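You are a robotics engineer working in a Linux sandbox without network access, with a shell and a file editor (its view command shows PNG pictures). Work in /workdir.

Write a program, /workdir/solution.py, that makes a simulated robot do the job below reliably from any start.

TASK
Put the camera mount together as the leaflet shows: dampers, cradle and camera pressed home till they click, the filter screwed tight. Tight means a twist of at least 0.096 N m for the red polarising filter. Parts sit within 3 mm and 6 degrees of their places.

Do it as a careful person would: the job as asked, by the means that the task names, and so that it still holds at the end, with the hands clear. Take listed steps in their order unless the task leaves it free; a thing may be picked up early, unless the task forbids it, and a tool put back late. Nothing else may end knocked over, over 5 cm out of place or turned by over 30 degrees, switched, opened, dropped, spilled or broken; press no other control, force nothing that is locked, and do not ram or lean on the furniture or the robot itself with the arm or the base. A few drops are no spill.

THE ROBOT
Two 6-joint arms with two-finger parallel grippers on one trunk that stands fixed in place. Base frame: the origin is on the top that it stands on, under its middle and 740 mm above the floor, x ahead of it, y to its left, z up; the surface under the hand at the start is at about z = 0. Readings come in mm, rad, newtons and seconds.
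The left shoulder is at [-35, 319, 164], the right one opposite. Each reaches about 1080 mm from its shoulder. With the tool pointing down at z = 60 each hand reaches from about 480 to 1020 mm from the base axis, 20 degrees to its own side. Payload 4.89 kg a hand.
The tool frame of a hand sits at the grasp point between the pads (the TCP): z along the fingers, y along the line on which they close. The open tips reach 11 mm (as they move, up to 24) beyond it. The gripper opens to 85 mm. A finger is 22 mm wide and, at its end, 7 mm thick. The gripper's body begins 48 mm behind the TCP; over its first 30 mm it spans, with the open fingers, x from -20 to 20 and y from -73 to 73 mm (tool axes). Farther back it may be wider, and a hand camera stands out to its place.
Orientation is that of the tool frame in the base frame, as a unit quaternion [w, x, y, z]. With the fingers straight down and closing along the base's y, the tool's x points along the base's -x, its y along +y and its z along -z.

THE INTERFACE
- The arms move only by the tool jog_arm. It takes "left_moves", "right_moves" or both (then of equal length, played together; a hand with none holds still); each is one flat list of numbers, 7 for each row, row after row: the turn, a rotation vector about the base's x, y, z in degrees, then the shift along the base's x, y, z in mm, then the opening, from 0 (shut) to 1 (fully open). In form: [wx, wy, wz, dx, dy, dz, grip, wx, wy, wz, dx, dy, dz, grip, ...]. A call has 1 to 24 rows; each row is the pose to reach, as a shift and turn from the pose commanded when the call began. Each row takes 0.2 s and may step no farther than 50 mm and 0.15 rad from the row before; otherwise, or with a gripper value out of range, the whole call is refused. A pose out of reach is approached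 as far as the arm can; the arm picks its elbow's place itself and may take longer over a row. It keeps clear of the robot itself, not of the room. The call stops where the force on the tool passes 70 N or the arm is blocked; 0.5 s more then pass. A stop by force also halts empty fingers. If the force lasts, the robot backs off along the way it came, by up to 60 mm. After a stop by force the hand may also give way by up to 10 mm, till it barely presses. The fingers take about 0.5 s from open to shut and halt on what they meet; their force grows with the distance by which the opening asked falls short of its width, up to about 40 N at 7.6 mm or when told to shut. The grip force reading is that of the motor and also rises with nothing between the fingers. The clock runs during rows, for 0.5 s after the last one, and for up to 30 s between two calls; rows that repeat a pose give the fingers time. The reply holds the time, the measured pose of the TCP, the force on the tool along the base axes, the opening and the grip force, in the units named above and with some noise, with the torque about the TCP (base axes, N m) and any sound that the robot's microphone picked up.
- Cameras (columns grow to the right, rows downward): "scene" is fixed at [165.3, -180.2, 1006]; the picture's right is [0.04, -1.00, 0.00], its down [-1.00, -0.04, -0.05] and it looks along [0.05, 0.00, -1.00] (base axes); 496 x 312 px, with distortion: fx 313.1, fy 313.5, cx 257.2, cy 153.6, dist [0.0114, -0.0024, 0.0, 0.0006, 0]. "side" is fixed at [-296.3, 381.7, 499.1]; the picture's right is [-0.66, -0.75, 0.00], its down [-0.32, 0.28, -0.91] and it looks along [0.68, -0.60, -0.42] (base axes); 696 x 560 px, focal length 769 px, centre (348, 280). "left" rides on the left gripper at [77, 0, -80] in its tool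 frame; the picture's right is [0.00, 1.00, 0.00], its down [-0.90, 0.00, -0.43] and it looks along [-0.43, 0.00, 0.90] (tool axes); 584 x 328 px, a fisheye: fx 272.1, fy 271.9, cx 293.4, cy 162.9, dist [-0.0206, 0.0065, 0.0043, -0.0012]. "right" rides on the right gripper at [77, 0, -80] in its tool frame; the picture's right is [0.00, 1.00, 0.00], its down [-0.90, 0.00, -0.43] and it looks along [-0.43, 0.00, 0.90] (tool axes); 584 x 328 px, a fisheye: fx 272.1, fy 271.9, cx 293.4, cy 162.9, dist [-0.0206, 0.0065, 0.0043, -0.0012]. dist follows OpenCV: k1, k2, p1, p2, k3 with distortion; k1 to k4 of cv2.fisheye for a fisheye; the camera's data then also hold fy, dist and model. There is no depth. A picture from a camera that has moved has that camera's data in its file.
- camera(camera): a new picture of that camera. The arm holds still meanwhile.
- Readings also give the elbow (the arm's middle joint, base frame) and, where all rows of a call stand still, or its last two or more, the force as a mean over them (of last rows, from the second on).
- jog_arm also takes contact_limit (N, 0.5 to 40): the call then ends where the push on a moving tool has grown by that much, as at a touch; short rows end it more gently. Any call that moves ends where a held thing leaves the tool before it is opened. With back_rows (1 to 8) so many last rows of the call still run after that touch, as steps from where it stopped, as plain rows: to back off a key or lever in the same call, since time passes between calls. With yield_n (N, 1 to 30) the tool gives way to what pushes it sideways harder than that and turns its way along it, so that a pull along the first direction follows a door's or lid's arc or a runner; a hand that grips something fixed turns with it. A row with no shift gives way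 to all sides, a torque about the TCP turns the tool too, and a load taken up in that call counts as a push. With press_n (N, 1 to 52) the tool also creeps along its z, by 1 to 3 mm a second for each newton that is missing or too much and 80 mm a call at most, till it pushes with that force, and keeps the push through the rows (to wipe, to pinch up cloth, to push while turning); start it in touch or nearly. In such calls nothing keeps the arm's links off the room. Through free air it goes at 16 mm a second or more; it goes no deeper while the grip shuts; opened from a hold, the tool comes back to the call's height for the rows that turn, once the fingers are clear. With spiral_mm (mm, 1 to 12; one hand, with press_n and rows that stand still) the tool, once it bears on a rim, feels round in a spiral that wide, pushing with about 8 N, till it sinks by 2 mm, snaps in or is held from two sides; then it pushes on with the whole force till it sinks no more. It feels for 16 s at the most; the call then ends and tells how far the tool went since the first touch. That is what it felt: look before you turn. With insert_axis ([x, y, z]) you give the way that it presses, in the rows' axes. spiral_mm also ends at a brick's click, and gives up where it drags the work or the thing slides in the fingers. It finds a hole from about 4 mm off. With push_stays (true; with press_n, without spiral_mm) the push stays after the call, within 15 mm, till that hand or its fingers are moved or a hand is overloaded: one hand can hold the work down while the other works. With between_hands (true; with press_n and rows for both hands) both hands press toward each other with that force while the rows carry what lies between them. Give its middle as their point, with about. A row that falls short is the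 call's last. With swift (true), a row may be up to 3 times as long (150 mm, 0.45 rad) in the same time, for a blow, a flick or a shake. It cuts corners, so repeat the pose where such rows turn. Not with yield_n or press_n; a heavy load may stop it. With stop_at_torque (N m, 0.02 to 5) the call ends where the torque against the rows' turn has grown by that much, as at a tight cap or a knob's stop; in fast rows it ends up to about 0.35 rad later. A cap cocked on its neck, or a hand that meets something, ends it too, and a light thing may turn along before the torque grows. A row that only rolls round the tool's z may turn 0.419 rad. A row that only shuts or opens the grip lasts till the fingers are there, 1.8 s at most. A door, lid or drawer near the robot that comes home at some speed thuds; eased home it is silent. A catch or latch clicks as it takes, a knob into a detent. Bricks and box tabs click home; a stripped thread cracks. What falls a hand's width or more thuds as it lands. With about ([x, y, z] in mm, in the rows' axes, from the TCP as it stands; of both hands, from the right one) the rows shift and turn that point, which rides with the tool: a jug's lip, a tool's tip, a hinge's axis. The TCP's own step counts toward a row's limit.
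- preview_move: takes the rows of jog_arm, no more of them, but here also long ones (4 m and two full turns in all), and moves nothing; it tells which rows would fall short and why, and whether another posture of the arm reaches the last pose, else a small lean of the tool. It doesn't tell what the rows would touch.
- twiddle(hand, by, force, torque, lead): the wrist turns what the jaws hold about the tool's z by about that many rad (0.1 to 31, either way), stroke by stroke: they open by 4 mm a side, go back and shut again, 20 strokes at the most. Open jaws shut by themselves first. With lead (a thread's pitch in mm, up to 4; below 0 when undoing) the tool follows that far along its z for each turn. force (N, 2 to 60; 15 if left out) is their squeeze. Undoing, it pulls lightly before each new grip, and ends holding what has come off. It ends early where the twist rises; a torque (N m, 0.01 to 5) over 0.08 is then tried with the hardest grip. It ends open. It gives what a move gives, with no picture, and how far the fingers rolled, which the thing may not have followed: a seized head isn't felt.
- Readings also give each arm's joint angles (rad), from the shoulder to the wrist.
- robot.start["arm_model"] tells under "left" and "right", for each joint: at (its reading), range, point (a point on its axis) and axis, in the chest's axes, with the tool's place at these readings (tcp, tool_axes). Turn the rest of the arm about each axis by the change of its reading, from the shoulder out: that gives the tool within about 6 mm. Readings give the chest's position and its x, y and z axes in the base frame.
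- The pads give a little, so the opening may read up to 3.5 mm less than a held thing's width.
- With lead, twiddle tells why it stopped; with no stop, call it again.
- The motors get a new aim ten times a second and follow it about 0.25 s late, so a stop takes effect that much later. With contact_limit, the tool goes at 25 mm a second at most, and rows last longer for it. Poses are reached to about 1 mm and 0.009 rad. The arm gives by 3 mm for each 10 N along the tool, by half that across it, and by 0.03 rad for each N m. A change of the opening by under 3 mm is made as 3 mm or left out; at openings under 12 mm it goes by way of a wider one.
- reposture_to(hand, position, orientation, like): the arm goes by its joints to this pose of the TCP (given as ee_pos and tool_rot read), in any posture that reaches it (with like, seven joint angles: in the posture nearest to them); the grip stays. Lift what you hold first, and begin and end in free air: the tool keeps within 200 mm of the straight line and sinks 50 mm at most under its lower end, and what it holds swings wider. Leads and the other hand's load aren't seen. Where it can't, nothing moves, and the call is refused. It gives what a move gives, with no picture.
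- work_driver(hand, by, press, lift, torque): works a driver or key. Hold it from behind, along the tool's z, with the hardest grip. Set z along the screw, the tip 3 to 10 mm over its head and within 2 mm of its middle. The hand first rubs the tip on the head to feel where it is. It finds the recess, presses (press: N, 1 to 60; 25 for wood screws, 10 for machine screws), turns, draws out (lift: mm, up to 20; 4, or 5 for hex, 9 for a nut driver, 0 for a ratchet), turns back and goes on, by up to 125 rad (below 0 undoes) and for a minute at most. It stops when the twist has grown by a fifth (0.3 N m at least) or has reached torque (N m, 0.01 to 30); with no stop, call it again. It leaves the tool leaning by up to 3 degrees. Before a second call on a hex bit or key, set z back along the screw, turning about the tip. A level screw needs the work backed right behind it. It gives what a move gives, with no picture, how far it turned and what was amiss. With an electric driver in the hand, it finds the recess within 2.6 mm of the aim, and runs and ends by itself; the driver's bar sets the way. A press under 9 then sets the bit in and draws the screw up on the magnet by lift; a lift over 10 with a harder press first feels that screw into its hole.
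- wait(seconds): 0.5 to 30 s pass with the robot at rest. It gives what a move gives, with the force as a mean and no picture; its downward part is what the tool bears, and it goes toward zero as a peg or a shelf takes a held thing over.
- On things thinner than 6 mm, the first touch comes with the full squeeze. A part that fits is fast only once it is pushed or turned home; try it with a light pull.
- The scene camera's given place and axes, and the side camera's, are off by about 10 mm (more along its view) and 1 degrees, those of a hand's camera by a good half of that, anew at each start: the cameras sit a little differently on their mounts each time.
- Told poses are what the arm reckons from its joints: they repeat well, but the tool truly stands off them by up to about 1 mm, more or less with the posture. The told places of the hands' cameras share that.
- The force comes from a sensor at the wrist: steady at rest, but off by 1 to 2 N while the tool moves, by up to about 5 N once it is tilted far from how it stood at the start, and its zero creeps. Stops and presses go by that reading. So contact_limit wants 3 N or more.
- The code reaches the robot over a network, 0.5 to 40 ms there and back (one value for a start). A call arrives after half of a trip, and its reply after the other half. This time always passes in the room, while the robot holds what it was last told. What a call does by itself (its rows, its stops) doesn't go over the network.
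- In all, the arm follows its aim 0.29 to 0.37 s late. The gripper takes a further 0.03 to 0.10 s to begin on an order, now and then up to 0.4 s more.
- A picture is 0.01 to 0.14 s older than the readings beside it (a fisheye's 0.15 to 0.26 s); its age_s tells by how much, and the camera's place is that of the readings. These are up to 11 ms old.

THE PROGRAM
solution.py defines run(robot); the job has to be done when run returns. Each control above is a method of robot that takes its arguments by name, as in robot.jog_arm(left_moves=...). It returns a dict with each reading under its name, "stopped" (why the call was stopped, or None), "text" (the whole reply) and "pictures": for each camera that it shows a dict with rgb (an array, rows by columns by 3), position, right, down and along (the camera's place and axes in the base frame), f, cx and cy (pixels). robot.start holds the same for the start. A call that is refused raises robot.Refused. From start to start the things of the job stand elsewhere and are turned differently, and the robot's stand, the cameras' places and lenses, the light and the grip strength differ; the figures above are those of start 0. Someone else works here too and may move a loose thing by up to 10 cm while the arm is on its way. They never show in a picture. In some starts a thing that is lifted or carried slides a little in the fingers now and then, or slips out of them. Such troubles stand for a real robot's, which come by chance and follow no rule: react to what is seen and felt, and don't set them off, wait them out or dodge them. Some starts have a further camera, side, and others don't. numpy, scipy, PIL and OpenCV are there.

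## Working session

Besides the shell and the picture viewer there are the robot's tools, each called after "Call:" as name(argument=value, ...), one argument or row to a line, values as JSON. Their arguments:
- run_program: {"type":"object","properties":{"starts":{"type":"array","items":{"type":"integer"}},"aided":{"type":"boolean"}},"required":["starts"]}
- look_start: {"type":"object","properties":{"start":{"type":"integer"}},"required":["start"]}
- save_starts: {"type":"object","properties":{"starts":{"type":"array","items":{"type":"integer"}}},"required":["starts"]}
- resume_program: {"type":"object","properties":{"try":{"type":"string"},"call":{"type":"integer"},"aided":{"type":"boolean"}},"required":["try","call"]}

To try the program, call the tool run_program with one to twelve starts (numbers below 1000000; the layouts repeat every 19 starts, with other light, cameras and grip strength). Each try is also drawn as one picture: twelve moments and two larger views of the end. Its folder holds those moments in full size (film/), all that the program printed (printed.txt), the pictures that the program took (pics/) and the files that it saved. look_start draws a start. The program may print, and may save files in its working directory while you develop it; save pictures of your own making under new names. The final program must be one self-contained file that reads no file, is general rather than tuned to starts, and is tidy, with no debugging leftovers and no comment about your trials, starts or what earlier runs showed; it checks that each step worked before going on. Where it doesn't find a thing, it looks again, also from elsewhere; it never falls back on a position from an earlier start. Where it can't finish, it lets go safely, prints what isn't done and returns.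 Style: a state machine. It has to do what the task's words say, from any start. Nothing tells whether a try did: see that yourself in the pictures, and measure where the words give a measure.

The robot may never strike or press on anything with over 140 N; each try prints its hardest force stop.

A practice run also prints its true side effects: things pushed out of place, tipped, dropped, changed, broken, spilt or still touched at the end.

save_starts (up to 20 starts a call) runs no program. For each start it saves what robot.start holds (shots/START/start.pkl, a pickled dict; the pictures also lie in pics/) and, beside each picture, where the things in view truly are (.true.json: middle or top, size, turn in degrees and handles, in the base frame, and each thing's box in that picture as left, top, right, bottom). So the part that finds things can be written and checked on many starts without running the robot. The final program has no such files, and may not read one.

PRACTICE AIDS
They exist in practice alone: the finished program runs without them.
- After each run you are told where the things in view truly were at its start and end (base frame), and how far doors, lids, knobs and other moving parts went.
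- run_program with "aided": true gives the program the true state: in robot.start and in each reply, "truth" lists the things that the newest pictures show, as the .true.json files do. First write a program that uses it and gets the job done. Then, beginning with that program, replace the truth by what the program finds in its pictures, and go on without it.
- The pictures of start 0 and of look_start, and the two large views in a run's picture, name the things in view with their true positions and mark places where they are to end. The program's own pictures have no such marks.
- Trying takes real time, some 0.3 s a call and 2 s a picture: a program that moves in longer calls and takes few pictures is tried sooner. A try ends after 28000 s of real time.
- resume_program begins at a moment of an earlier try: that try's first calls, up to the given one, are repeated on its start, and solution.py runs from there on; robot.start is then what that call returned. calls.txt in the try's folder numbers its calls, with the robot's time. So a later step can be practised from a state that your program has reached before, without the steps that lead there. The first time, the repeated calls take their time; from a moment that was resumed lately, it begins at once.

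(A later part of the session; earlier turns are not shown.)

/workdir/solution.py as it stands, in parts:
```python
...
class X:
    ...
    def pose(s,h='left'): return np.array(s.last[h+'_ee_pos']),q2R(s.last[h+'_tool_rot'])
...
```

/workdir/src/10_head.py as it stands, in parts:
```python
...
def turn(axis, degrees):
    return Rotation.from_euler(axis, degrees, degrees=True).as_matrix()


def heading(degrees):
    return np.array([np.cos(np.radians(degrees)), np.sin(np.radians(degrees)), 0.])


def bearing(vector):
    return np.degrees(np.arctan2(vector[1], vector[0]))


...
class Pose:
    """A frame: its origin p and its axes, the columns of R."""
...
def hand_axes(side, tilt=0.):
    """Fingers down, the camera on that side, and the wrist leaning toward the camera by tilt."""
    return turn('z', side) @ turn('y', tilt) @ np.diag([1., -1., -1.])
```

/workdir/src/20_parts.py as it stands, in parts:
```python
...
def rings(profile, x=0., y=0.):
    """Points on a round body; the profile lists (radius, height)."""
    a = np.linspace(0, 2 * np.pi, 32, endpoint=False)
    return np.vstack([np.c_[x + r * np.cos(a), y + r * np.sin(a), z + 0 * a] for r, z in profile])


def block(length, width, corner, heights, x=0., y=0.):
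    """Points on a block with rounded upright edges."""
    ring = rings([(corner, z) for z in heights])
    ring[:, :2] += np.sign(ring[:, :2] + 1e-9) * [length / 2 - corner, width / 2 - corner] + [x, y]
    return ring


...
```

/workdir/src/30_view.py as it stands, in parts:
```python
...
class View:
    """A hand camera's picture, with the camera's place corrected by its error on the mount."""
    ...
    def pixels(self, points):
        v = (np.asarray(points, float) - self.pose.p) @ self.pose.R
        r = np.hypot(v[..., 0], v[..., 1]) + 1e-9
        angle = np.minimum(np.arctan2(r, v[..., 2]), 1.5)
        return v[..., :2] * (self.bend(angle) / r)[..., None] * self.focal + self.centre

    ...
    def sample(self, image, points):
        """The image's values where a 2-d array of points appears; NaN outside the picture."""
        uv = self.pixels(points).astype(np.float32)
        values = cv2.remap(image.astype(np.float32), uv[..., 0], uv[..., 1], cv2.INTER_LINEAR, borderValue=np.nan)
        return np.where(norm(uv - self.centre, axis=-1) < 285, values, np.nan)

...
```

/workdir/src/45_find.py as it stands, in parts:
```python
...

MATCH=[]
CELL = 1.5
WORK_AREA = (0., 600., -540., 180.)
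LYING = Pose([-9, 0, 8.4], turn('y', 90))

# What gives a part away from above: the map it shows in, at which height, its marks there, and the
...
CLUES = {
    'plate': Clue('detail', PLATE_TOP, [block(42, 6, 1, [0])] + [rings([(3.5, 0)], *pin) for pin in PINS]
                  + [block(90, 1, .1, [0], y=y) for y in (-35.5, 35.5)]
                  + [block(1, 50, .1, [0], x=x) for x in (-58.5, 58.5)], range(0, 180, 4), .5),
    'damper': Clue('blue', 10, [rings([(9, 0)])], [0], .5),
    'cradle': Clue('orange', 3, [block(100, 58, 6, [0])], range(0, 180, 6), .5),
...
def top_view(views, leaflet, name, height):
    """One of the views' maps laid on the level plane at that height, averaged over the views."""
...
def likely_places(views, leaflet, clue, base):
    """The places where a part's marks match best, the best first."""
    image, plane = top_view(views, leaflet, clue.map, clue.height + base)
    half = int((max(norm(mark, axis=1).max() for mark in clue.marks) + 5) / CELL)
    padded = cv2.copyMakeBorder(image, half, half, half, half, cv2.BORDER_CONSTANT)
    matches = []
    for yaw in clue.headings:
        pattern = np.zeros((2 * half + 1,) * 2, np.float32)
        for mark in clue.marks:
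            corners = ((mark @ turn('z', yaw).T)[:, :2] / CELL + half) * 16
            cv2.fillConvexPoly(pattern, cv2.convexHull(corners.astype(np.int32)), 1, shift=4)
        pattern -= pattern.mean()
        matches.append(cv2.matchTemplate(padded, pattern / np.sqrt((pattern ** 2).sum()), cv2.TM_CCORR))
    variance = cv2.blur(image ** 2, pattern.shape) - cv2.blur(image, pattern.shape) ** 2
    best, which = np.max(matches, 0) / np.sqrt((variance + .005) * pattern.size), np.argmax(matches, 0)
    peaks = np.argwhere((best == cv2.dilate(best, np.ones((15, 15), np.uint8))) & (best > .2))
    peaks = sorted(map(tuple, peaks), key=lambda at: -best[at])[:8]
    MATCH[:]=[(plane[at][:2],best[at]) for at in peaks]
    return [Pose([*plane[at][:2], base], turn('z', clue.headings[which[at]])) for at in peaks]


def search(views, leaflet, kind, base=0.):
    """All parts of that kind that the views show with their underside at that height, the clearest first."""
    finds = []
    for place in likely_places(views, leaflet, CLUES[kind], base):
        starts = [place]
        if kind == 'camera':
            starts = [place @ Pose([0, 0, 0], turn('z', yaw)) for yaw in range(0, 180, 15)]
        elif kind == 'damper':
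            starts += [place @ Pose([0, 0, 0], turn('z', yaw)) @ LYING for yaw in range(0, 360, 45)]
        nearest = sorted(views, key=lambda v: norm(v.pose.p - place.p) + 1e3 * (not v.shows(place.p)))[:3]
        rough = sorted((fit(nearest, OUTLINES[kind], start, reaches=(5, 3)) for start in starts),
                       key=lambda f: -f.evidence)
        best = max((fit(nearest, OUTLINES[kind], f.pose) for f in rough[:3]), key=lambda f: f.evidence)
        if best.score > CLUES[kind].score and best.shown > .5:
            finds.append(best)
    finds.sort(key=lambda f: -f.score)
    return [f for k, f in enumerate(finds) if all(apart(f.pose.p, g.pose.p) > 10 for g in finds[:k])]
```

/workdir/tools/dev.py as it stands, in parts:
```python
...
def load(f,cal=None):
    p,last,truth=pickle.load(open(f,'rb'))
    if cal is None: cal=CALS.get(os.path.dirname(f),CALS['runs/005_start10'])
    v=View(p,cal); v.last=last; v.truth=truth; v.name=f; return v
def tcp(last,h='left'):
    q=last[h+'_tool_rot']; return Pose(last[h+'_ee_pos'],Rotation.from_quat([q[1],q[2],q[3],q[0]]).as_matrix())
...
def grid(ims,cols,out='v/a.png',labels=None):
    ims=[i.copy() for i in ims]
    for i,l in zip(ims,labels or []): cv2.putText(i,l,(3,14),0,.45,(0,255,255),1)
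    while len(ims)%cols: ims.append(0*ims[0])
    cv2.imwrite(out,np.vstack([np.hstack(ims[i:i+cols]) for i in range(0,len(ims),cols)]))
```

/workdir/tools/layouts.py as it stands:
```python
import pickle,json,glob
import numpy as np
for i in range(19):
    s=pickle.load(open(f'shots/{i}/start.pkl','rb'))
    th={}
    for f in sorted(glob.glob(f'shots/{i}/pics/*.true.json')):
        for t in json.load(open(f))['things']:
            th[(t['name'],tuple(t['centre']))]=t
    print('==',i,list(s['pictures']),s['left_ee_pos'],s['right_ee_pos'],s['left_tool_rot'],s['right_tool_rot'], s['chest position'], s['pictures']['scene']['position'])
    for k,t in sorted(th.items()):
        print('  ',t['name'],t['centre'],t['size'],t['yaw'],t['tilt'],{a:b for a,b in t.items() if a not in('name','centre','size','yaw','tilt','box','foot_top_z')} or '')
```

View /workdir/v/a.png

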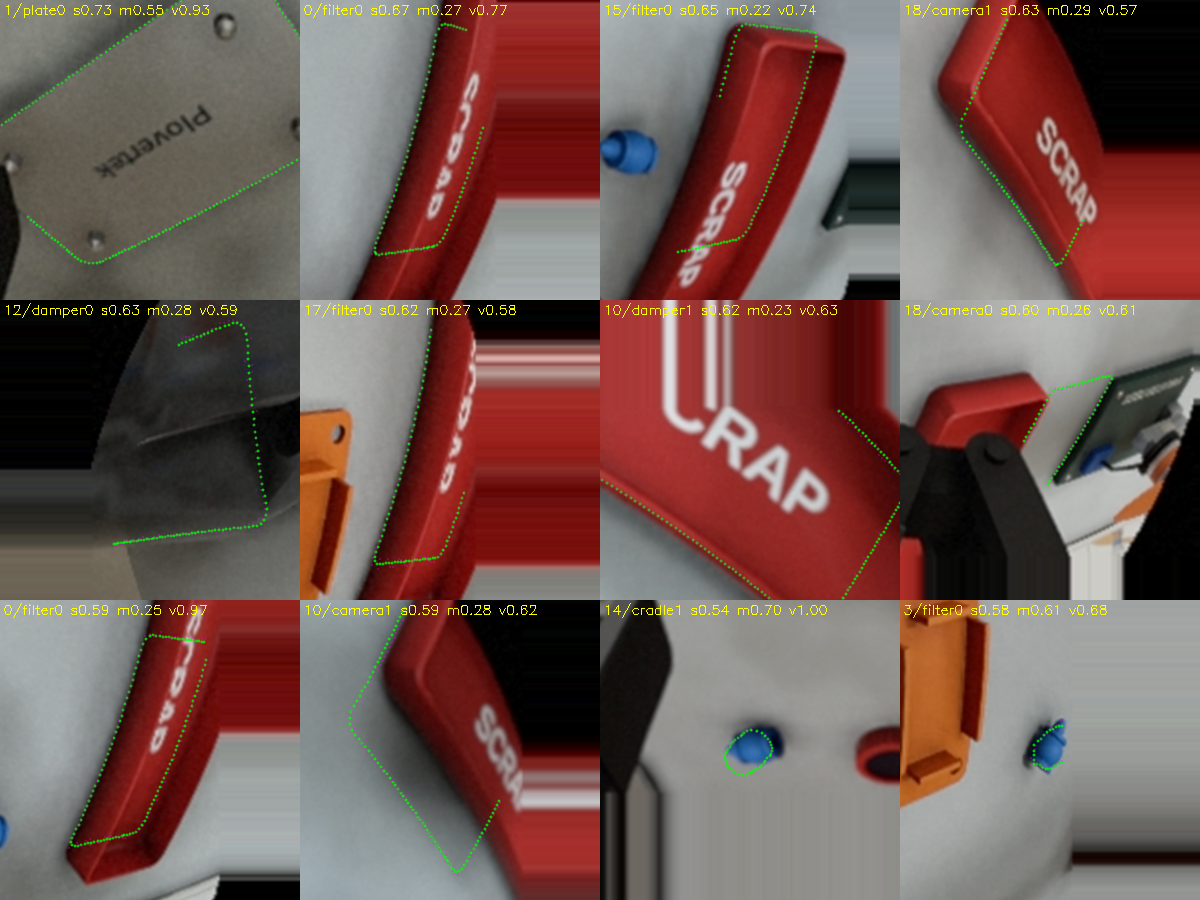

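```bash
cd /workdir && python - <<'EOF'
exec(open('tools/dev.py').read())
LEAF=pickle.load(open('v/leaf.pkl','rb'))
for d in ('runs/005_start1','runs/005_start17'):
    print(d,[t['centre'] for t in json.load(open(d+'/truth.json')) if 'plate' in t['name']])
    vs=sorted([load(f) for f in glob.glob(d+'/*.pkl')],key=lambda v:v.last['t'])
    for v in vs[5:]:
        f=search([v],LEAF[d],'plate')
        print(os.path.basename(v.name),v.last['t'],v.last['left_ee_pos'],[(t['centre'],t['yaw']) for t in v.truth if 'plate' in t['name']],[(x.pose.p.round().tolist(),round(x.score,2)) for x in f[:1]])
EOF
tail -25 runs/005_start1/solution.py
```

```text
runs/005_start1 [[341.0, -248.0, 8.0]]
cal5.pkl 72.6 [382.6, -157.2, 169.3] [([341.0, -248.0, 8.0], -54.0)] [([340.0, -249.0, 0.0], np.float64(0.84))]
plate0.pkl 79.6 [341.1, -247.7, 74.4] [([391.0, -278.0, 8.0], -52.0)] [([367.0, -264.0, 0.0], np.float64(0.73))]
plate1.pkl 82.3 [341.1, -247.6, 74.7] [([391.0, -278.0, 8.0], -52.0)] [([390.0, -278.0, 0.0], np.float64(0.79))]
damper0.pkl 90.2 [362.1, -354.7, 75.3] [([391.0, -278.0, 8.0], -52.0)] [([390.0, -278.0, 0.0], np.float64(0.82))]
damper1.pkl 93.0 [361.7, -354.1, 75.2] [([391.0, -278.0, 8.0], -52.0)] [([390.0, -278.0, 0.0], np.float64(0.77))]
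camera0.pkl 102.5 [230.0, -160.8, 85.5] [([391.0, -278.0, 8.0], -52.0)] []
camera1.pkl 105.2 [229.8, -161.0, 86.4] [([391.0, -278.0, 8.0], -52.0)] [([389.0, -278.0, 0.0], np.float64(0.8))]
runs/005_start17 [[291.0, -232.0, 8.0]]
cal5.pkl 70.9 [381.9, -156.6, 169.3] [([291.0, -232.0, 8.0], -174.0)] [([292.0, -234.0, 0.0], np.float64(0.72))]
plate0.pkl 78.0 [290.3, -231.7, 75.6] [([235.0, -234.0, 8.0], -173.0)] [([236.0, -236.0, 0.0], np.float64(0.75))]
plate1.pkl 80.7 [291.4, -231.8, 74.2] [([235.0, -234.0, 8.0], -173.0)] [([235.0, -236.0, 0.0], np.float64(0.76))]
damper0.pkl 87.9 [206.4, -139.0, 75.1] [([235.0, -234.0, 8.0], -173.0)] [([236.0, -236.0, 0.0], np.float64(0.86))]
damper1.pkl 90.6 [206.3, -138.8, 75.0] [([235.0, -234.0, 8.0], -173.0)] [([236.0, -236.0, 0.0], np.float64(0.83))]
camera0.pkl 99.7 [291.1, -342.5, 85.6] [([235.0, -234.0, 8.0], -173.0)] [([235.0, -236.0, 0.0], np.float64(0.83))]
camera1.pkl 102.3 [291.2, -343.6, 86.7] [([235.0, -234.0, 8.0], -173.0)] []
filter0.pkl 109.9 [418.4, -157.5, 75.0] [([235.0, -234.0, 8.0], -173.0)] [([385.0, 84.0, 0.0], np.float64(0.62))]
filter1.pkl 112.6 [417.5, -157.4, 74.7] [([235.0, -234.0, 8.0], -173.0)] [([239.0, -236.0, 0.0], np.float64(0.83))]
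            [v.set(c) for v in vs]; return np.r_[pairres(vs,ms)[0][ok],c[:3]/20,c[3:]/0.04]
        o=least_squares(f,cal,loss='soft_l1',f_scale=fs,x_scale=[1,1,1,.003,.003,.003]); cal=o.x
    r=f(cal); J=o.jac
    return cal,ok.sum(),1.48*np.median(abs(r)),np.sqrt(np.diag(np.linalg.inv(J.T@J)))*1.48*np.median(abs(r))
VIEWS=[((250,-170,430),(290,-170,0),0),((300,-20,400),(400,-200,0),-70),((330,-170,420),(300,-170,0),-160),((300,-280,400),(400,-150,0),70),((190,-170,240),(470,-170,30),0),((330,-100,250),(400,-200,0),-40)]
def park(x):
    p,R=x.pose(); x.go([p[0],p[1],340],DOWN); x.go([380,200,340],DOWN)
    q=joints(x.last,'right')
    x.goq([max(q[0],-0.3),0,0.45,0.0,1.571,0],'right'); x.goq([1.57,0,0.45,0.0,1.571,0],'right')
def run(robot):
    x=X(robot); park(x)
    for i,(c,t,yaw) in enumerate(VIEWS):
        x.goto(*aim(c,t,yaw)); x.show('v'); r=x.pic(f'cal{i}')
        if i==0: truth=r['truth']
    json.dump(truth,open('truth.json','w'))
    seen=set()
    for t in truth:
        n=t['name'].split()[-1]; c=np.array(t['centre'])
        if n not in('damper','plate','cradle','camera','filter') or np.hypot(c[0]-60,c[1]-420)>850 or c[0]<150 or c[0]>420 or (c[0]<260 and c[1]<-280): continue
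        if n in seen: continue
        seen.add(n); z=t['size'][2]+40 if n!='damper' else 55; z=max(z,75)
        x.goto([c[0],c[1],150],DOWN)
        x.go([c[0],c[1],z],DOWN,hold=2); x.pic(n+'0')
        x.go([c[0],c[1],z],Rz(-60)@DOWN,hold=2); x.pic(n+'1')
        x.go([c[0],c[1],150],DOWN)
```

```bash
cd /workdir && python - <<'EOF'
exec(open('tools/dev.py').read())
ims=[]
for f in ['runs/004_start10/post0.pkl','runs/004_start10/post1.pkl','runs/004_start10/post2.pkl','runs/004_start10/post3.pkl']:
    v=load(f); im=(255*(v.rgb[...,::-1]/255.)**.55).astype(np.uint8).copy(); print(v.pose.p.round())
    def dr(P,c):
        for a in v.pixels(P): cv2.circle(im,tuple(a.round().astype(int).tolist()),1,c,-1)
    dr(rings([(52,0),(52,60)]),(0,255,0)); dr(rings([(20,z) for z in (200,300,400)])[::4],(0,255,255)); dr(block(160,60,1,[100,135]),(0,0,255))
    dr(rings([(78,0),(62,100),(62,230)],60,-420),(255,0,255))
    ims.append(im)
grid(ims,2)
EOF
python tools/layouts.py | awk '/^==/{printf "\n%s ",$2} /damper|plate|cradle|survey|filter/{n=($3=="damper"?"d":($2=="plate"?"P":($3=="cradle"?"C":($3=="camera"?"K":"F")))); gsub(/.*(damper|plate|cradle|camera|filter) \[/,""); gsub(/\.0/,""); gsub(/[],[]/,""); printf "%s(%s,%s,%s) ",n,$1,$2,$7} /mount leaflet/{gsub(/\.0/,""); gsub(/[],[]/,""); printf "L(%s,%s,%s) ",$4,$5,$10}'
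```

```text
[342.   0. 132.]
[281. 171. 152.]
[ 260. -226.  162.]
[281.   2. 271.]

0 d(203,89,166) d(411,-29,68) d(434,-301,-149) d(438,35,82) L(632,-170,-90) P(251,-387,-174) C(200,-185,169) F(384,-111,-37) K(371,-215,-87) 
1 d(136,-222,-32) d(255,-13,-157) d(314,-139,-80) d(362,-354,122) L(624,-154,-89) P(341,-248,-54) C(428,-75,168) F(477,-359,145) K(230,-161,8) 
2 d(168,-156,68) d(169,-105,146) d(251,-92,157) d(391,-19,52) L(617,-158,-86) P(374,-265,60) C(399,-114,163) F(309,-434,0) K(235,-185,-98) 
3 d(104,-38,153) d(202,-64,-62) d(325,-219,-91) d(380,0,-25) L(631,-136,-91) P(226,-191,123) C(359,-103,-164) F(385,-268,168) K(255,-385,39) 
4 d(190,-95,9) d(362,-62,-33) d(390,-283,-178) d(472,-192,-90) L(607,-155,-89) P(289,-324,-167) C(407,29,-26) F(356,-232,-142) K(366,-139,155) 
5 d(251,-179,-135) d(394,-120,44) d(395,-265,-122) d(467,-88,18) L(628,-173,-90) P(209,-298,-25) C(322,-45,161) F(315,-264,167) K(474,-245,-78) 
6 d(173,-47,155) d(267,-41,-116) d(298,-100,103) d(364,-269,80) L(526,-220,-90) P(255,-205,-46) C(75,-214,-133) F(282,-336,128) K(275,-436,24) 
7 d(270,-256,-155) d(353,-364,-173) d(418,-251,138) d(452,-199,-153) L(632,-170,-90) P(181,-79,-59) C(401,-2,60) F(328,-110,60) K(344,-272,-118) 
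8 d(215,39,-49) d(369,-78,-94) d(399,-307,-138) d(424,-182,55) L(617,-144,-87) P(173,-101,62) C(347,3,35) F(379,-415,51) K(160,-244,29) 
9 d(229,-219,-114) d(256,-155,135) d(285,-243,180) d(335,-104,108) L(532,-170,-90) P(351,-2,-95) C(190,-51,-177) F(202,-159,7) K(305,-362,45) 
10 d(156,8,129) d(363,25,-86) d(419,21,22) d(487,-306,-176) L(633,-161,-90) P(361,-113,126) C(374,-366,-114) F(194,-237,64) K(174,-64,84) 
11 d(100,-205,-57) d(134,-145,-142) d(172,20,-171) d(243,-302,96) L(525,-142,-92) P(238,-170,-90) C(358,14,106) F(337,-389,-151) K(343,-162,141) 
12 d(56,-264,24) d(57,-127,-146) d(170,-277,-155) d(286,-176,-117) L(524,-179,-90) P(346,-107,178) C(162,-153,-35) F(225,-385,-128) K(249,-310,157) 
13 d(335,-139,-68) d(378,-291,-113) d(380,-27,-14) d(433,-231,147) L(614,-194,-87) P(422,-124,-55) C(251,0,-110) F(291,-251,71) K(214,-345,67) 
14 d(196,-11,-90) d(234,-176,-81) d(279,12,112) d(324,-228,54) L(533,-237,-87) P(264,-327,121) C(310,-93,-159) F(382,-203,-109) K(125,-179,6) 
15 d(104,-284,-54) d(217,66,79) d(264,-176,173) d(363,-243,-81) L(532,-170,-90) P(247,-423,-167) C(297,7,171) F(200,-63,12) K(183,-168,-136) 
16 d(111,-32,-28) d(208,-200,-145) d(351,-19,-41) d(444,-11,137) L(632,-204,-89) P(364,-188,78) C(473,-222,111) F(200,-76,-42) K(396,-342,-61) 
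17 d(206,-139,-130) d(239,-70,85) d(267,-153,-85) d(280,-89,102) L(582,-282,-99) P(291,-232,-174) C(430,-4,-171) F(418,-157,-176) K(291,-343,-92) 
18 d(197,-382,-8) d(324,-219,-84) d(339,-152,101) d(379,-215,95) L(630,-290,-91) P(358,-479,-178) C(349,-361,-9) F(452,-198,97) K(174,-146,63) 
```

View /workdir/v/a.png

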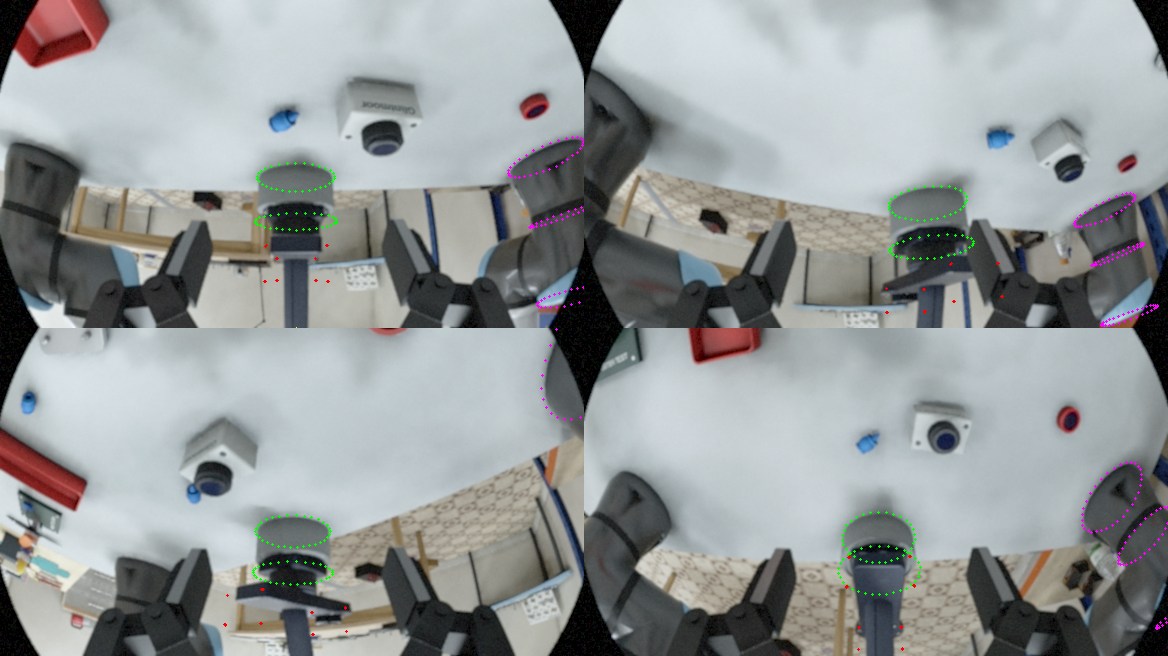

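```bash
cd /workdir && cat > src/20_parts.py <<'EOF'
# ---------------------------------------------------------------- the parts, each from the middle of its underside

def rings(profile, x=0., y=0.):
    """Points on a round body; the profile lists (radius, height)."""
    a = (np.arange(32) + .5) * np.pi / 16
    return np.vstack([np.c_[x + r * np.cos(a), y + r * np.sin(a), z + 0 * a] for r, z in profile])


def block(length, width, corner, heights, x=0., y=0.):
    """Points on a block with rounded upright edges."""
    ring = rings([(corner, z) for z in heights])
    ring[:, :2] += np.sign(ring[:, :2]) * [length / 2 - corner, width / 2 - corner] + [x, y]
    return ring


# An outline is a union of convex pieces.  In its channel it is higher than its surroundings (sign 1),
# lower (-1) or either (0).
Outline = namedtuple('Outline', 'channel pieces sign', defaults=[1])
PINS = [(41., 21.), (41., -21.), (-41., -21.), (-41., 21.)]
PLATE_TOP = 9.
OUTLINES = {
    'plate': [Outline('light', [block(112, 66, 7, [PLATE_TOP])], 0)],
    'damper': [Outline('blue', [rings([(7.5, 0), (7.5, 2)]), rings([(7.5, 16), (7.5, 18)]),
                                rings([(6.8, 3), (8, 6), (8.4, 9), (8, 12), (6.8, 15)]),
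                                rings([(3.4, 18), (3.4, 21), (1, 26)])])],
    'cradle': [Outline('orange', [block(100, 58, 6, [0, 3])]
                       + [block(48, 3, .3, [3, 14], y=y) for y in (-22, 22)]
                       + [block(3, 24, .3, [3, 14], x=x) for x in (-31, 31)]),
               Outline('orange', [rings([(3.4, 1.5)], x, y) for x, y in PINS], -1)],
    'camera': [Outline('dark', [rings([(16, 30), (16, 40)]), rings([(13.5, 40), (13.5, 46)])]),
               Outline('dark', [rings([(2.5, 30)], s * 23, s * 12) for s in (-1, 1)]),
               Outline('light', [block(58, 40, 3, [0, 30])], 0)],
    'filter': [Outline('red', [rings([(17.3, 0), (17.3, 11)])]),
               Outline('red', [rings([(13, 11)])], -1)],
}

# How a part is handled: its size; the width the fingers close on, how far they open for it and the height
# of their tips on it; the headings at which it looks alike; the height of its seat, how far above that it
# first touches, the push that sends it home, and how far the hand steps back to see the seat past it.
Kind = namedtuple('Kind', 'size width opening tips alike seat lead push step_back')
ROUND = range(0, 360, 15)
KINDS = {
    'plate': Kind((112, 66, 16), 66, 85, 1.5, (0, 180), 0, 0, 0, 0),
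    'damper': Kind((17, 17, 26), 17, 36, 4.5, ROUND, PLATE_TOP, 7, 25, 0),
    'cradle': Kind((100, 58, 14), 47, 68, 5.5, (0, 180), 27, 8, 34, 45),
    'camera': Kind((58, 40, 46), 40, 64, 15, (0, 180), 30, 11, 32, 20),
    'filter': Kind((35, 35, 11), 34, 55, 2.5, ROUND, 72.5, 3.5, 10, 35),
}
STEPS = [('damper', pin) for pin in PINS] + [(kind, (0., 0.)) for kind in ('cradle', 'camera', 'filter')]
LYING = Pose([-9, 0, 8.4], turn('y', 90))


class Part:
    """A part, where it is, and the parts mounted on it (with their poses in its frame)."""

    def __init__(self, kind, pose, riders=()):
        self.kind, self.pose, self.riders = kind, pose, list(riders)

    @property
    def lying(self):
        return self.pose.R[2, 2] < .7

    @property
    def middle(self):
        return self.pose([0, 0, KINDS[self.kind].size[2] * .4])

    def members(self):
        return [Part(self.kind, self.pose)] + [Part(r.kind, self.pose @ r.pose) for r in self.riders]

    def outlines(self):
        """Its outlines and its riders', but for those that the cradle covers."""
        members = [Part(self.kind, Pose([0, 0, 0]))] + self.riders
        if any(m.kind == 'cradle' for m in self.riders):
            members = [m for m in members if m.kind not in ('plate', 'damper')]
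        return [o._replace(pieces=[m.pose(piece) for piece in o.pieces]) for m in members for o in OUTLINES[m.kind]]

    def points(self):
        """A lattice that fills the part."""
        length, width, height = KINDS[self.kind].size
        spans = (-length / 2, length / 2), (-width / 2, width / 2), (0, height)
        return self.pose(list(itertools.product(*(np.linspace(a, b, int((b - a) / 18) + 2) for a, b in spans))))


EOF
python - <<'EOF'
p='/workdir/src/45_find.py'; s=open(p).read()
s=s.replace("MATCH=[]\n","").replace("    MATCH[:]=[(plane[at][:2],best[at]) for at in peaks]\n","")
s=s.replace("WORK_AREA = (0., 600., -540., 180.)\nLYING = Pose([-9, 0, 8.4], turn('y', 90))\n","WORK_AREA = (-30., 600., -580., 210.)\n")
s=s.replace("        if best.score > CLUES[kind].score and best.shown > .5:\n","        if best.score > CLUES[kind].score and best.shown > .5 and (kind != 'plate' or bare(nearest[0], best.pose)):\n")
s=s.replace("def search(views, leaflet, kind, base=0.):","""def bare(view, pose):
    \"\"\"Whether the middle of a supposed plate is bare metal.\"\"\"
    middle = pose(rings([(r, PLATE_TOP) for r in (8, 16, 24)]))[None]
    return np.nan_to_num(view.sample(view.mask['red'] | view.mask['orange'] | view.mask['dark'], middle)).mean() < .3


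def search(views, leaflet, kind, base=0.):""")
s=s.rstrip('\n')+'''


def find_tray(views, leaflet):
    """The extent (x from, x to, y from, y to) of the red scrap tray, or None."""
    image, plane = top_view(views, leaflet, 'red', 15)
    count, patches, stats, _ = cv2.connectedComponentsWithStats(np.uint8(image > .4))
    for k in range(1, count):
        if stats[k, cv2.CC_STAT_AREA] * CELL ** 2 > 4000:
            x, y, _ = plane[patches == k].T
            return x.min(), x.max(), y.min(), y.max()
    return None


'''
open(p,'w').write(s)
EOF
cat > src/50_kin.py <<'EOF'
# ---------------------------------------------------------------- the arms' geometry (the right one is the left one's mirror image)

SHOULDER = np.array([60., 420., 164.])
UPPER_ARM, FOREARM, WRIST_ASIDE, WRIST_LINK, HAND = 425., 392., 134., 100., 242.
JOINT_LOW = np.array([-2.9, -1.6, .2, -1.1, .3, -2.95])
JOINT_HIGH = np.array([2.9, 1.9, 2.8, 4.7, 2.85, 2.95])
MIRROR = {'left': np.array([1., 1., 1.]), 'right': np.array([1., -1., 1.])}
CAMERA_AT = np.array([77., 0., -80.])
CAMERA_ALONG = np.array([-.43, 0., .903])


def forward(hand, q):
    """The tool's pose at these joint angles, and balls (x, y, z, radius) that cover the arm."""
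    out, aside = np.array([np.cos(q[0]), -np.sin(q[0]), 0]), np.array([-np.sin(q[0]), -np.cos(q[0]), 0])

    def leaning(angle):
        return np.sin(angle) * out + np.cos(angle) * UP

    pitch = q[1] + q[2] - q[3]
    link = leaning(pitch + np.pi / 2)
    elbow = SHOULDER + UPPER_ARM * leaning(q[1])
    knuckle = elbow + FOREARM * leaning(q[1] + q[2])
    wrist = knuckle + WRIST_ASIDE * aside + WRIST_LINK * link
    z = aside * np.cos(q[4]) - leaning(pitch) * np.sin(q[4])
    x = np.cross(z, link) * np.sin(q[5]) - link * np.cos(q[5])
    chain = [(SHOULDER + WRIST_ASIDE * aside, elbow + WRIST_ASIDE * aside, 6, 62), (elbow, knuckle, 8, 50),
             (knuckle - 20 * aside, knuckle + WRIST_ASIDE * aside, 4, 48), (wrist - 125 * link, wrist + 10 * link, 4, 48)]
    balls = np.vstack([np.c_[np.linspace(a, b, n) * MIRROR[hand], np.full(n, radius)] for a, b, n, radius in chain])
    p, x, z = (v * MIRROR[hand] for v in (wrist + HAND * z, x, z))
    return Pose(p, np.c_[x, np.cross(z, x), z]), balls


def inverse(hand, pose, any_roll=False):
    """The joint angles for a tool pose, elbow up; None where it is out of reach."""
    p, x, z = (v * MIRROR[hand] for v in (pose.p, pose.R[:, 0], pose.R[:, 2]))
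    wrist = p - HAND * z - SHOULDER
    if norm(wrist[:2]) < WRIST_ASIDE + 100:
        return None
    radius = np.sqrt(norm(wrist[:2]) ** 2 - WRIST_ASIDE ** 2)
    swing = -np.arctan2(wrist[1], wrist[0]) - np.arctan2(WRIST_ASIDE, radius)
    out, aside = np.array([np.cos(swing), -np.sin(swing), 0]), np.array([-np.sin(swing), -np.cos(swing), 0])
    link = np.cross(aside, z) / norm(np.cross(aside, z))
    far, high = radius - WRIST_LINK * link @ out, wrist[2] - WRIST_LINK * link[2]
    cosine = (far ** 2 + high ** 2 - UPPER_ARM ** 2 - FOREARM ** 2) / (2 * UPPER_ARM * FOREARM)
    if abs(cosine) > 1:
        return None
    bend = np.arccos(cosine)
    lift = np.arctan2(far, high) - np.arctan2(FOREARM * np.sin(bend), UPPER_ARM + FOREARM * cosine)
    roll = 0. if any_roll else np.arctan2(x @ np.cross(z, link), -x @ link)
    q = np.array([swing, lift, bend, lift + bend - np.arctan2(-link[2], link @ out), np.arccos(z @ aside), roll])
    return q if np.all((JOINT_LOW <= q) & (q <= JOINT_HIGH)) else None


def finger_reach(gap):
    """How far the fingertips stand beyond the TCP at that opening."""
    return np.sqrt(57.15 ** 2 - (gap / 2 - 6) ** 2) - 33.6


def hand_balls(gap):
    """Balls that cover the hand, in the tool's frame; the first four are the fingertips' corners."""
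    tip, half = finger_reach(gap), gap / 2
    paired = [(-6, half + 3.5, tip - 5, 5), (6, half + 3.5, tip - 5, 5), (-5, half + 7, tip - 18, 8),
              (5, half + 7, tip - 18, 8), (0, half + 10, tip - 36, 15), (0, 33 + .3 * gap, -45, 17),
              (0, 35 + .22 * gap, -68, 20), (0, 18, -75, 24)]
    single = [(0, 0, -115, 40), (0, 0, -150, 42), (0, 0, -195, 45), (0, 0, -250, 50),
              (79, 0, -88, 24), (50, 0, -110, 22)]
    return np.array([(x, side * y, z, r) for x, y, z, r in paired for side in (-1, 1)] + single)


def pinch(point, side, tilt, gap, beyond, across=0.):
    """The tool pose in which the fingertips reach beyond the point by that much."""
    axes = hand_axes(side, tilt)
    return Pose(point - axes @ [across, 0, finger_reach(gap) - beyond], axes)


def aimed(target, side, tilt, distance):
    """The tool pose in which the hand camera looks at the target from that distance."""
    axes = hand_axes(side, tilt)
    return Pose(target - axes @ (CAMERA_AT + distance * CAMERA_ALONG), axes)


# ---------------------------------------------------------------- what is in the way

def box(x0, x1, y0, y1, top, margin):
    """An obstacle on the table: its frame, half its size, and the margin round it."""
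    return Pose([(x0 + x1) / 2, (y0 + y1) / 2, 0]), ((x1 - x0) / 2, (y1 - y0) / 2, top), margin


ROBOT_STAND = [box(0, 0, 0, 0, 25, 62), box(-80, 80, -25, 25, 115, 10), box(0, 0, 0, 0, 2000, 40),
               box(60, 60, 420, 420, 175, 72), box(60, 60, -420, -420, 175, 95),
               box(-900, 170, -1200, -570, 2000, 15)]


class Room:
    """The table, the leaflet and a list of obstacles."""

    def __init__(self, leaflet, obstacles, parts=()):
        self.leaflet = leaflet
        obstacles = list(obstacles)
        for member in (m for part in parts for m in part.members()):
            half = np.array(KINDS[member.kind].size) / 2
            obstacles.append((member.pose @ Pose([0, 0, half[2]]), half, 3.))
        frames, self.halves, self.margins = (np.array(column) for column in zip(*obstacles))
        self.origins, self.axes = np.array([f.p for f in frames]), np.array([f.R for f in frames])

    def clearance(self, balls):
        """By how much the balls keep clear of everything but the table."""
        local = (balls[None, :, :3] - self.origins[:, None]) @ self.axes
        distance = (norm(np.maximum(abs(local) - self.halves[:, None], 0), axis=2) - self.margins[:, None]).min(0)
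        if self.leaflet:
            distance = np.minimum(distance, self.leaflet.distance(balls[:, :3]) - 8)
        return (distance - balls[:, 3]).min()


EOF
cat > src/60_arm.py <<'EOF'
# ---------------------------------------------------------------- moving an arm

class Trouble(Exception):
    """A step did not go as it should."""


class Arm:
    def __init__(self, robot, hand):
        self.robot, self.hand, self.reading = robot, hand, robot.start
        self.opening = 85.
        self.camera_error = None
        self.load = None      # the part in the fingers, with its pose in the tool's frame

    def read(self, name):
        return self.reading[f'{self.hand}_{name}']

    @property
    def pose(self):
        return Pose(self.read('ee_pos'), Rotation.from_quat(np.roll(self.read('tool_rot'), -1)).as_matrix())

    @property
    def joints(self):
        return np.array(self.read('joint angles'))[[0, 1, 3, 4, 5, 6]]

    @property
    def side(self):
        return self.pose.yaw

    def look(self):
        picture = self.robot.camera(camera=self.hand)['pictures'][self.hand]
        return View(picture, np.zeros(6) if self.camera_error is None else self.camera_error)

    # -- planning

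    def balls(self, q, gap, load=None):
        tool, arm = forward(self.hand, q)
        hand = hand_balls(gap)
        if load:
            points = np.vstack([member.points() for member in load.members()])
            hand = np.vstack([hand, np.c_[points, np.full(len(points), 4.)]])
        return np.vstack([np.c_[tool(hand[:, :3]), hand[:, 3]], arm])

    def clearance(self, room, q, gap, load=None):
        """How clear of the room the arm is at these joint angles; negative where it is not."""
        if q is None:
            return -np.inf
        balls = self.balls(q, gap, load)
        return room.clearance(balls) if (balls[:, 2] - balls[:, 3]).min() > -4.5 else -np.inf

    def clearance_at(self, room, poses, gap, load=None, any_roll=False):
        least = np.inf
        for pose in poses:
            least = min(least, self.clearance(room, inverse(self.hand, pose, any_roll), gap, load))
            if least < 0:
                break
        return least

    def raised(self, pose, height):
        """Joint angles for the pose lifted to that height, drawn in toward the shoulder if need be."""
        inward = heading(bearing(SHOULDER * MIRROR[self.hand] - pose.p))
        rise = max(0, height - pose.p[2])
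        options = (inverse(self.hand, pose + rise * (UP + share * inward)) for share in (0, .3, .6, 1))
        return next((q for q in options if q is not None), None)

    def route(self, room, goal):
        """Joint angles to pass through, as low as may be, on a clear way to the goal; None if there is none."""
        start, end = self.joints, inverse(self.hand, goal)
        gap = KINDS[self.load.kind].width if self.load else self.opening
        if self.clearance(room, end, gap, self.load) < 0:
            return None
        least = min(0, max(self.clearance(room, start, gap, self.load), -8) - .5)
        ready = inverse(self.hand, READY[self.hand])
        for by_way, rise in itertools.product(([], [ready]), (0, 20, 45, 80, 130, 200)):
            height = max(self.pose.p[2], goal.p[2]) + rise
            stops = [start, self.raised(self.pose, height), *by_way, self.raised(goal, height), end]
            if stops[1] is None:
                stops[1] = start
            if all(q is not None for q in stops) and all(
                    self.clearance(room, q, gap, self.load) >= least for q in between(stops, .02)):
                return stops[1:]
        return None

    # -- moving

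    def play(self, poses, **options):
        """One call that takes the tool through these poses."""
        now, rows = self.pose, []
        for pose in poses:
            rows += [*Rotation.from_matrix(pose.R @ now.R.T).as_rotvec(degrees=True), *(pose.p - now.p), self.opening / 85]
        self.reading = self.robot.jog_arm(**{f'{self.hand}_moves': [float(x) for x in rows]}, **options)
        if self.load and self.read('finger_gap') < KINDS[self.load.kind].width - 8:
            kind, self.load = self.load.kind, None
            raise Trouble(f'the {kind} slipped out of the fingers')
        if self.reading['stopped'] and not options:
            raise Trouble(self.reading['stopped'])
        return bool(self.reading['stopped'])

    def follow(self, stops):
        """Goes through these joint angles."""
        poses = [forward(self.hand, q)[0] for q in between([self.joints, *stops], .004)]
        longest, rows = (20 if self.load else 40), [self.pose]
        for pose in poses:
            if norm(pose.p - rows[-1].p) > longest or angle_between(pose, rows[-1]) > .12 or pose is poses[-1]:
                rows.append(pose)
        for k in range(1, len(rows), 20):
            self.play(rows[k:k + 20])

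    def line(self, goal, step=15., **options):
        """Goes straight to the goal and rests there.  Tells whether a touch ended the move."""
        start = self.pose
        spin = Rotation.from_matrix(goal.R @ start.R.T).as_rotvec()
        count = int(max(min(norm(goal.p - start.p) / step, 21), norm(spin) / .14)) + 1
        poses = [Pose(start.p + share * (goal.p - start.p), Rotation.from_rotvec(share * spin).as_matrix() @ start.R)
                 for share in np.arange(1, count + 1) / count]
        return self.play((poses + [goal] * 2)[:24], **options)

    def settle(self, goal, tolerance=1.):
        for _ in range(4):
            self.line(goal)
            if norm(self.pose.p - goal.p) < tolerance:
                break
        if norm(self.pose.p - goal.p) > 3 or angle_between(self.pose, goal) > .05:
            raise Trouble('the arm fell short of its aim')

    def travel(self, room, goal):
        """Goes to the goal by a clear way.  Tells whether there was one."""
        stops = self.route(room, goal)
        if stops is not None:
            self.follow(stops)
            self.settle(goal)
        return stops is not None

    def grip(self, opening):
        self.opening = opening
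        self.play([self.pose] * 4)

    def rise(self, by):
        """Goes up, and toward the shoulder where the reach ends."""
        q = self.raised(self.pose, self.pose.p[2] + by)
        self.line(self.pose + by * UP if q is None else forward(self.hand, q)[0])


def between(stops, step):
    """Joint angles along straight legs through the stops; the light wrist joints count for less."""
    for a, b in zip(stops, stops[1:]):
        yield from np.linspace(a, b, int(norm((b - a) * [1, 1, 1, .5, .5, .2]) / step) + 2)[1:]


def angle_between(a, b):
    return np.arccos(np.clip((np.sum(a.R * b.R) - 1) / 2, -1, 1))


READY = {'left': Pose([300, -120, 300], hand_axes(180)), 'right': Pose([380, -300, 320], hand_axes(180))}
LEFT_ASIDE = Pose([380, 220, 340], hand_axes(180))
RIGHT_UPRIGHT = np.array([0, 0, .45, 0, np.pi / 2, 0])
RIGHT_PARKED = RIGHT_UPRIGHT + [np.pi / 2, 0, 0, 0, 0, 0]


EOF
python - <<'EOF'
exec(open('/workdir/tools/dev.py').read())
for f in ['runs/005_start10/cal1.pkl','runs/005_start3/cal3.pkl','runs/005_start3/cal4.pkl','runs/005_start3/cal5.pkl','runs/005_start3/cal0.pkl','runs/005_start3/cal2.pkl']:
    l=load('/workdir/'+f,np.zeros(6)).last
    for h in ('left','right'):
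        q=np.array(l[h+'_joint angles'])[[0,1,3,4,5,6]]; P,b=forward(h,q); T=tcp(l,h); qi=inverse(h,T)
        if h=='left': print(T.p,round(T.yaw),T.R[:,2].round(2),end=' ')
        print(h,norm(P.p-T.p).round(1),angle_between(P,T).round(3),None if qi is None else abs(qi-q).max().round(3),end='; ')
    print()
EOF
```

```text
[333.1 -91.8 322.2] 110 [ 0.08 -0.   -1.  ] left 0.5 0.001 0.001; right 0.3 0.001 0.001; 
[ 334.5 -217.1  315. ] -111 [ 0.09 -0.12 -0.99] left 0.3 0.001 0.001; right 0.2 0.002 0.002; 
[ 295.7 -169.5  204.9] -180 [ 0.47  0.   -0.88] left 0.2 0.001 0.001; right 0.2 0.002 0.002; 
[ 382.  -157.2  169.9] 140 [-0.08 -0.1  -0.99] left 1.4 0.003 0.002; right 0.2 0.002 0.002; 
[ 295.4 -169.9  328.4] 180 [-0.35  0.   -0.94] left 0.5 0.002 0.001; right 0.2 0.002 0.002; 
[ 289.8 -182.2  316.9] 19 [ 0.34  0.15 -0.93] left 0.5 0.001 0.001; right 0.2 0.002 0.002; 
```

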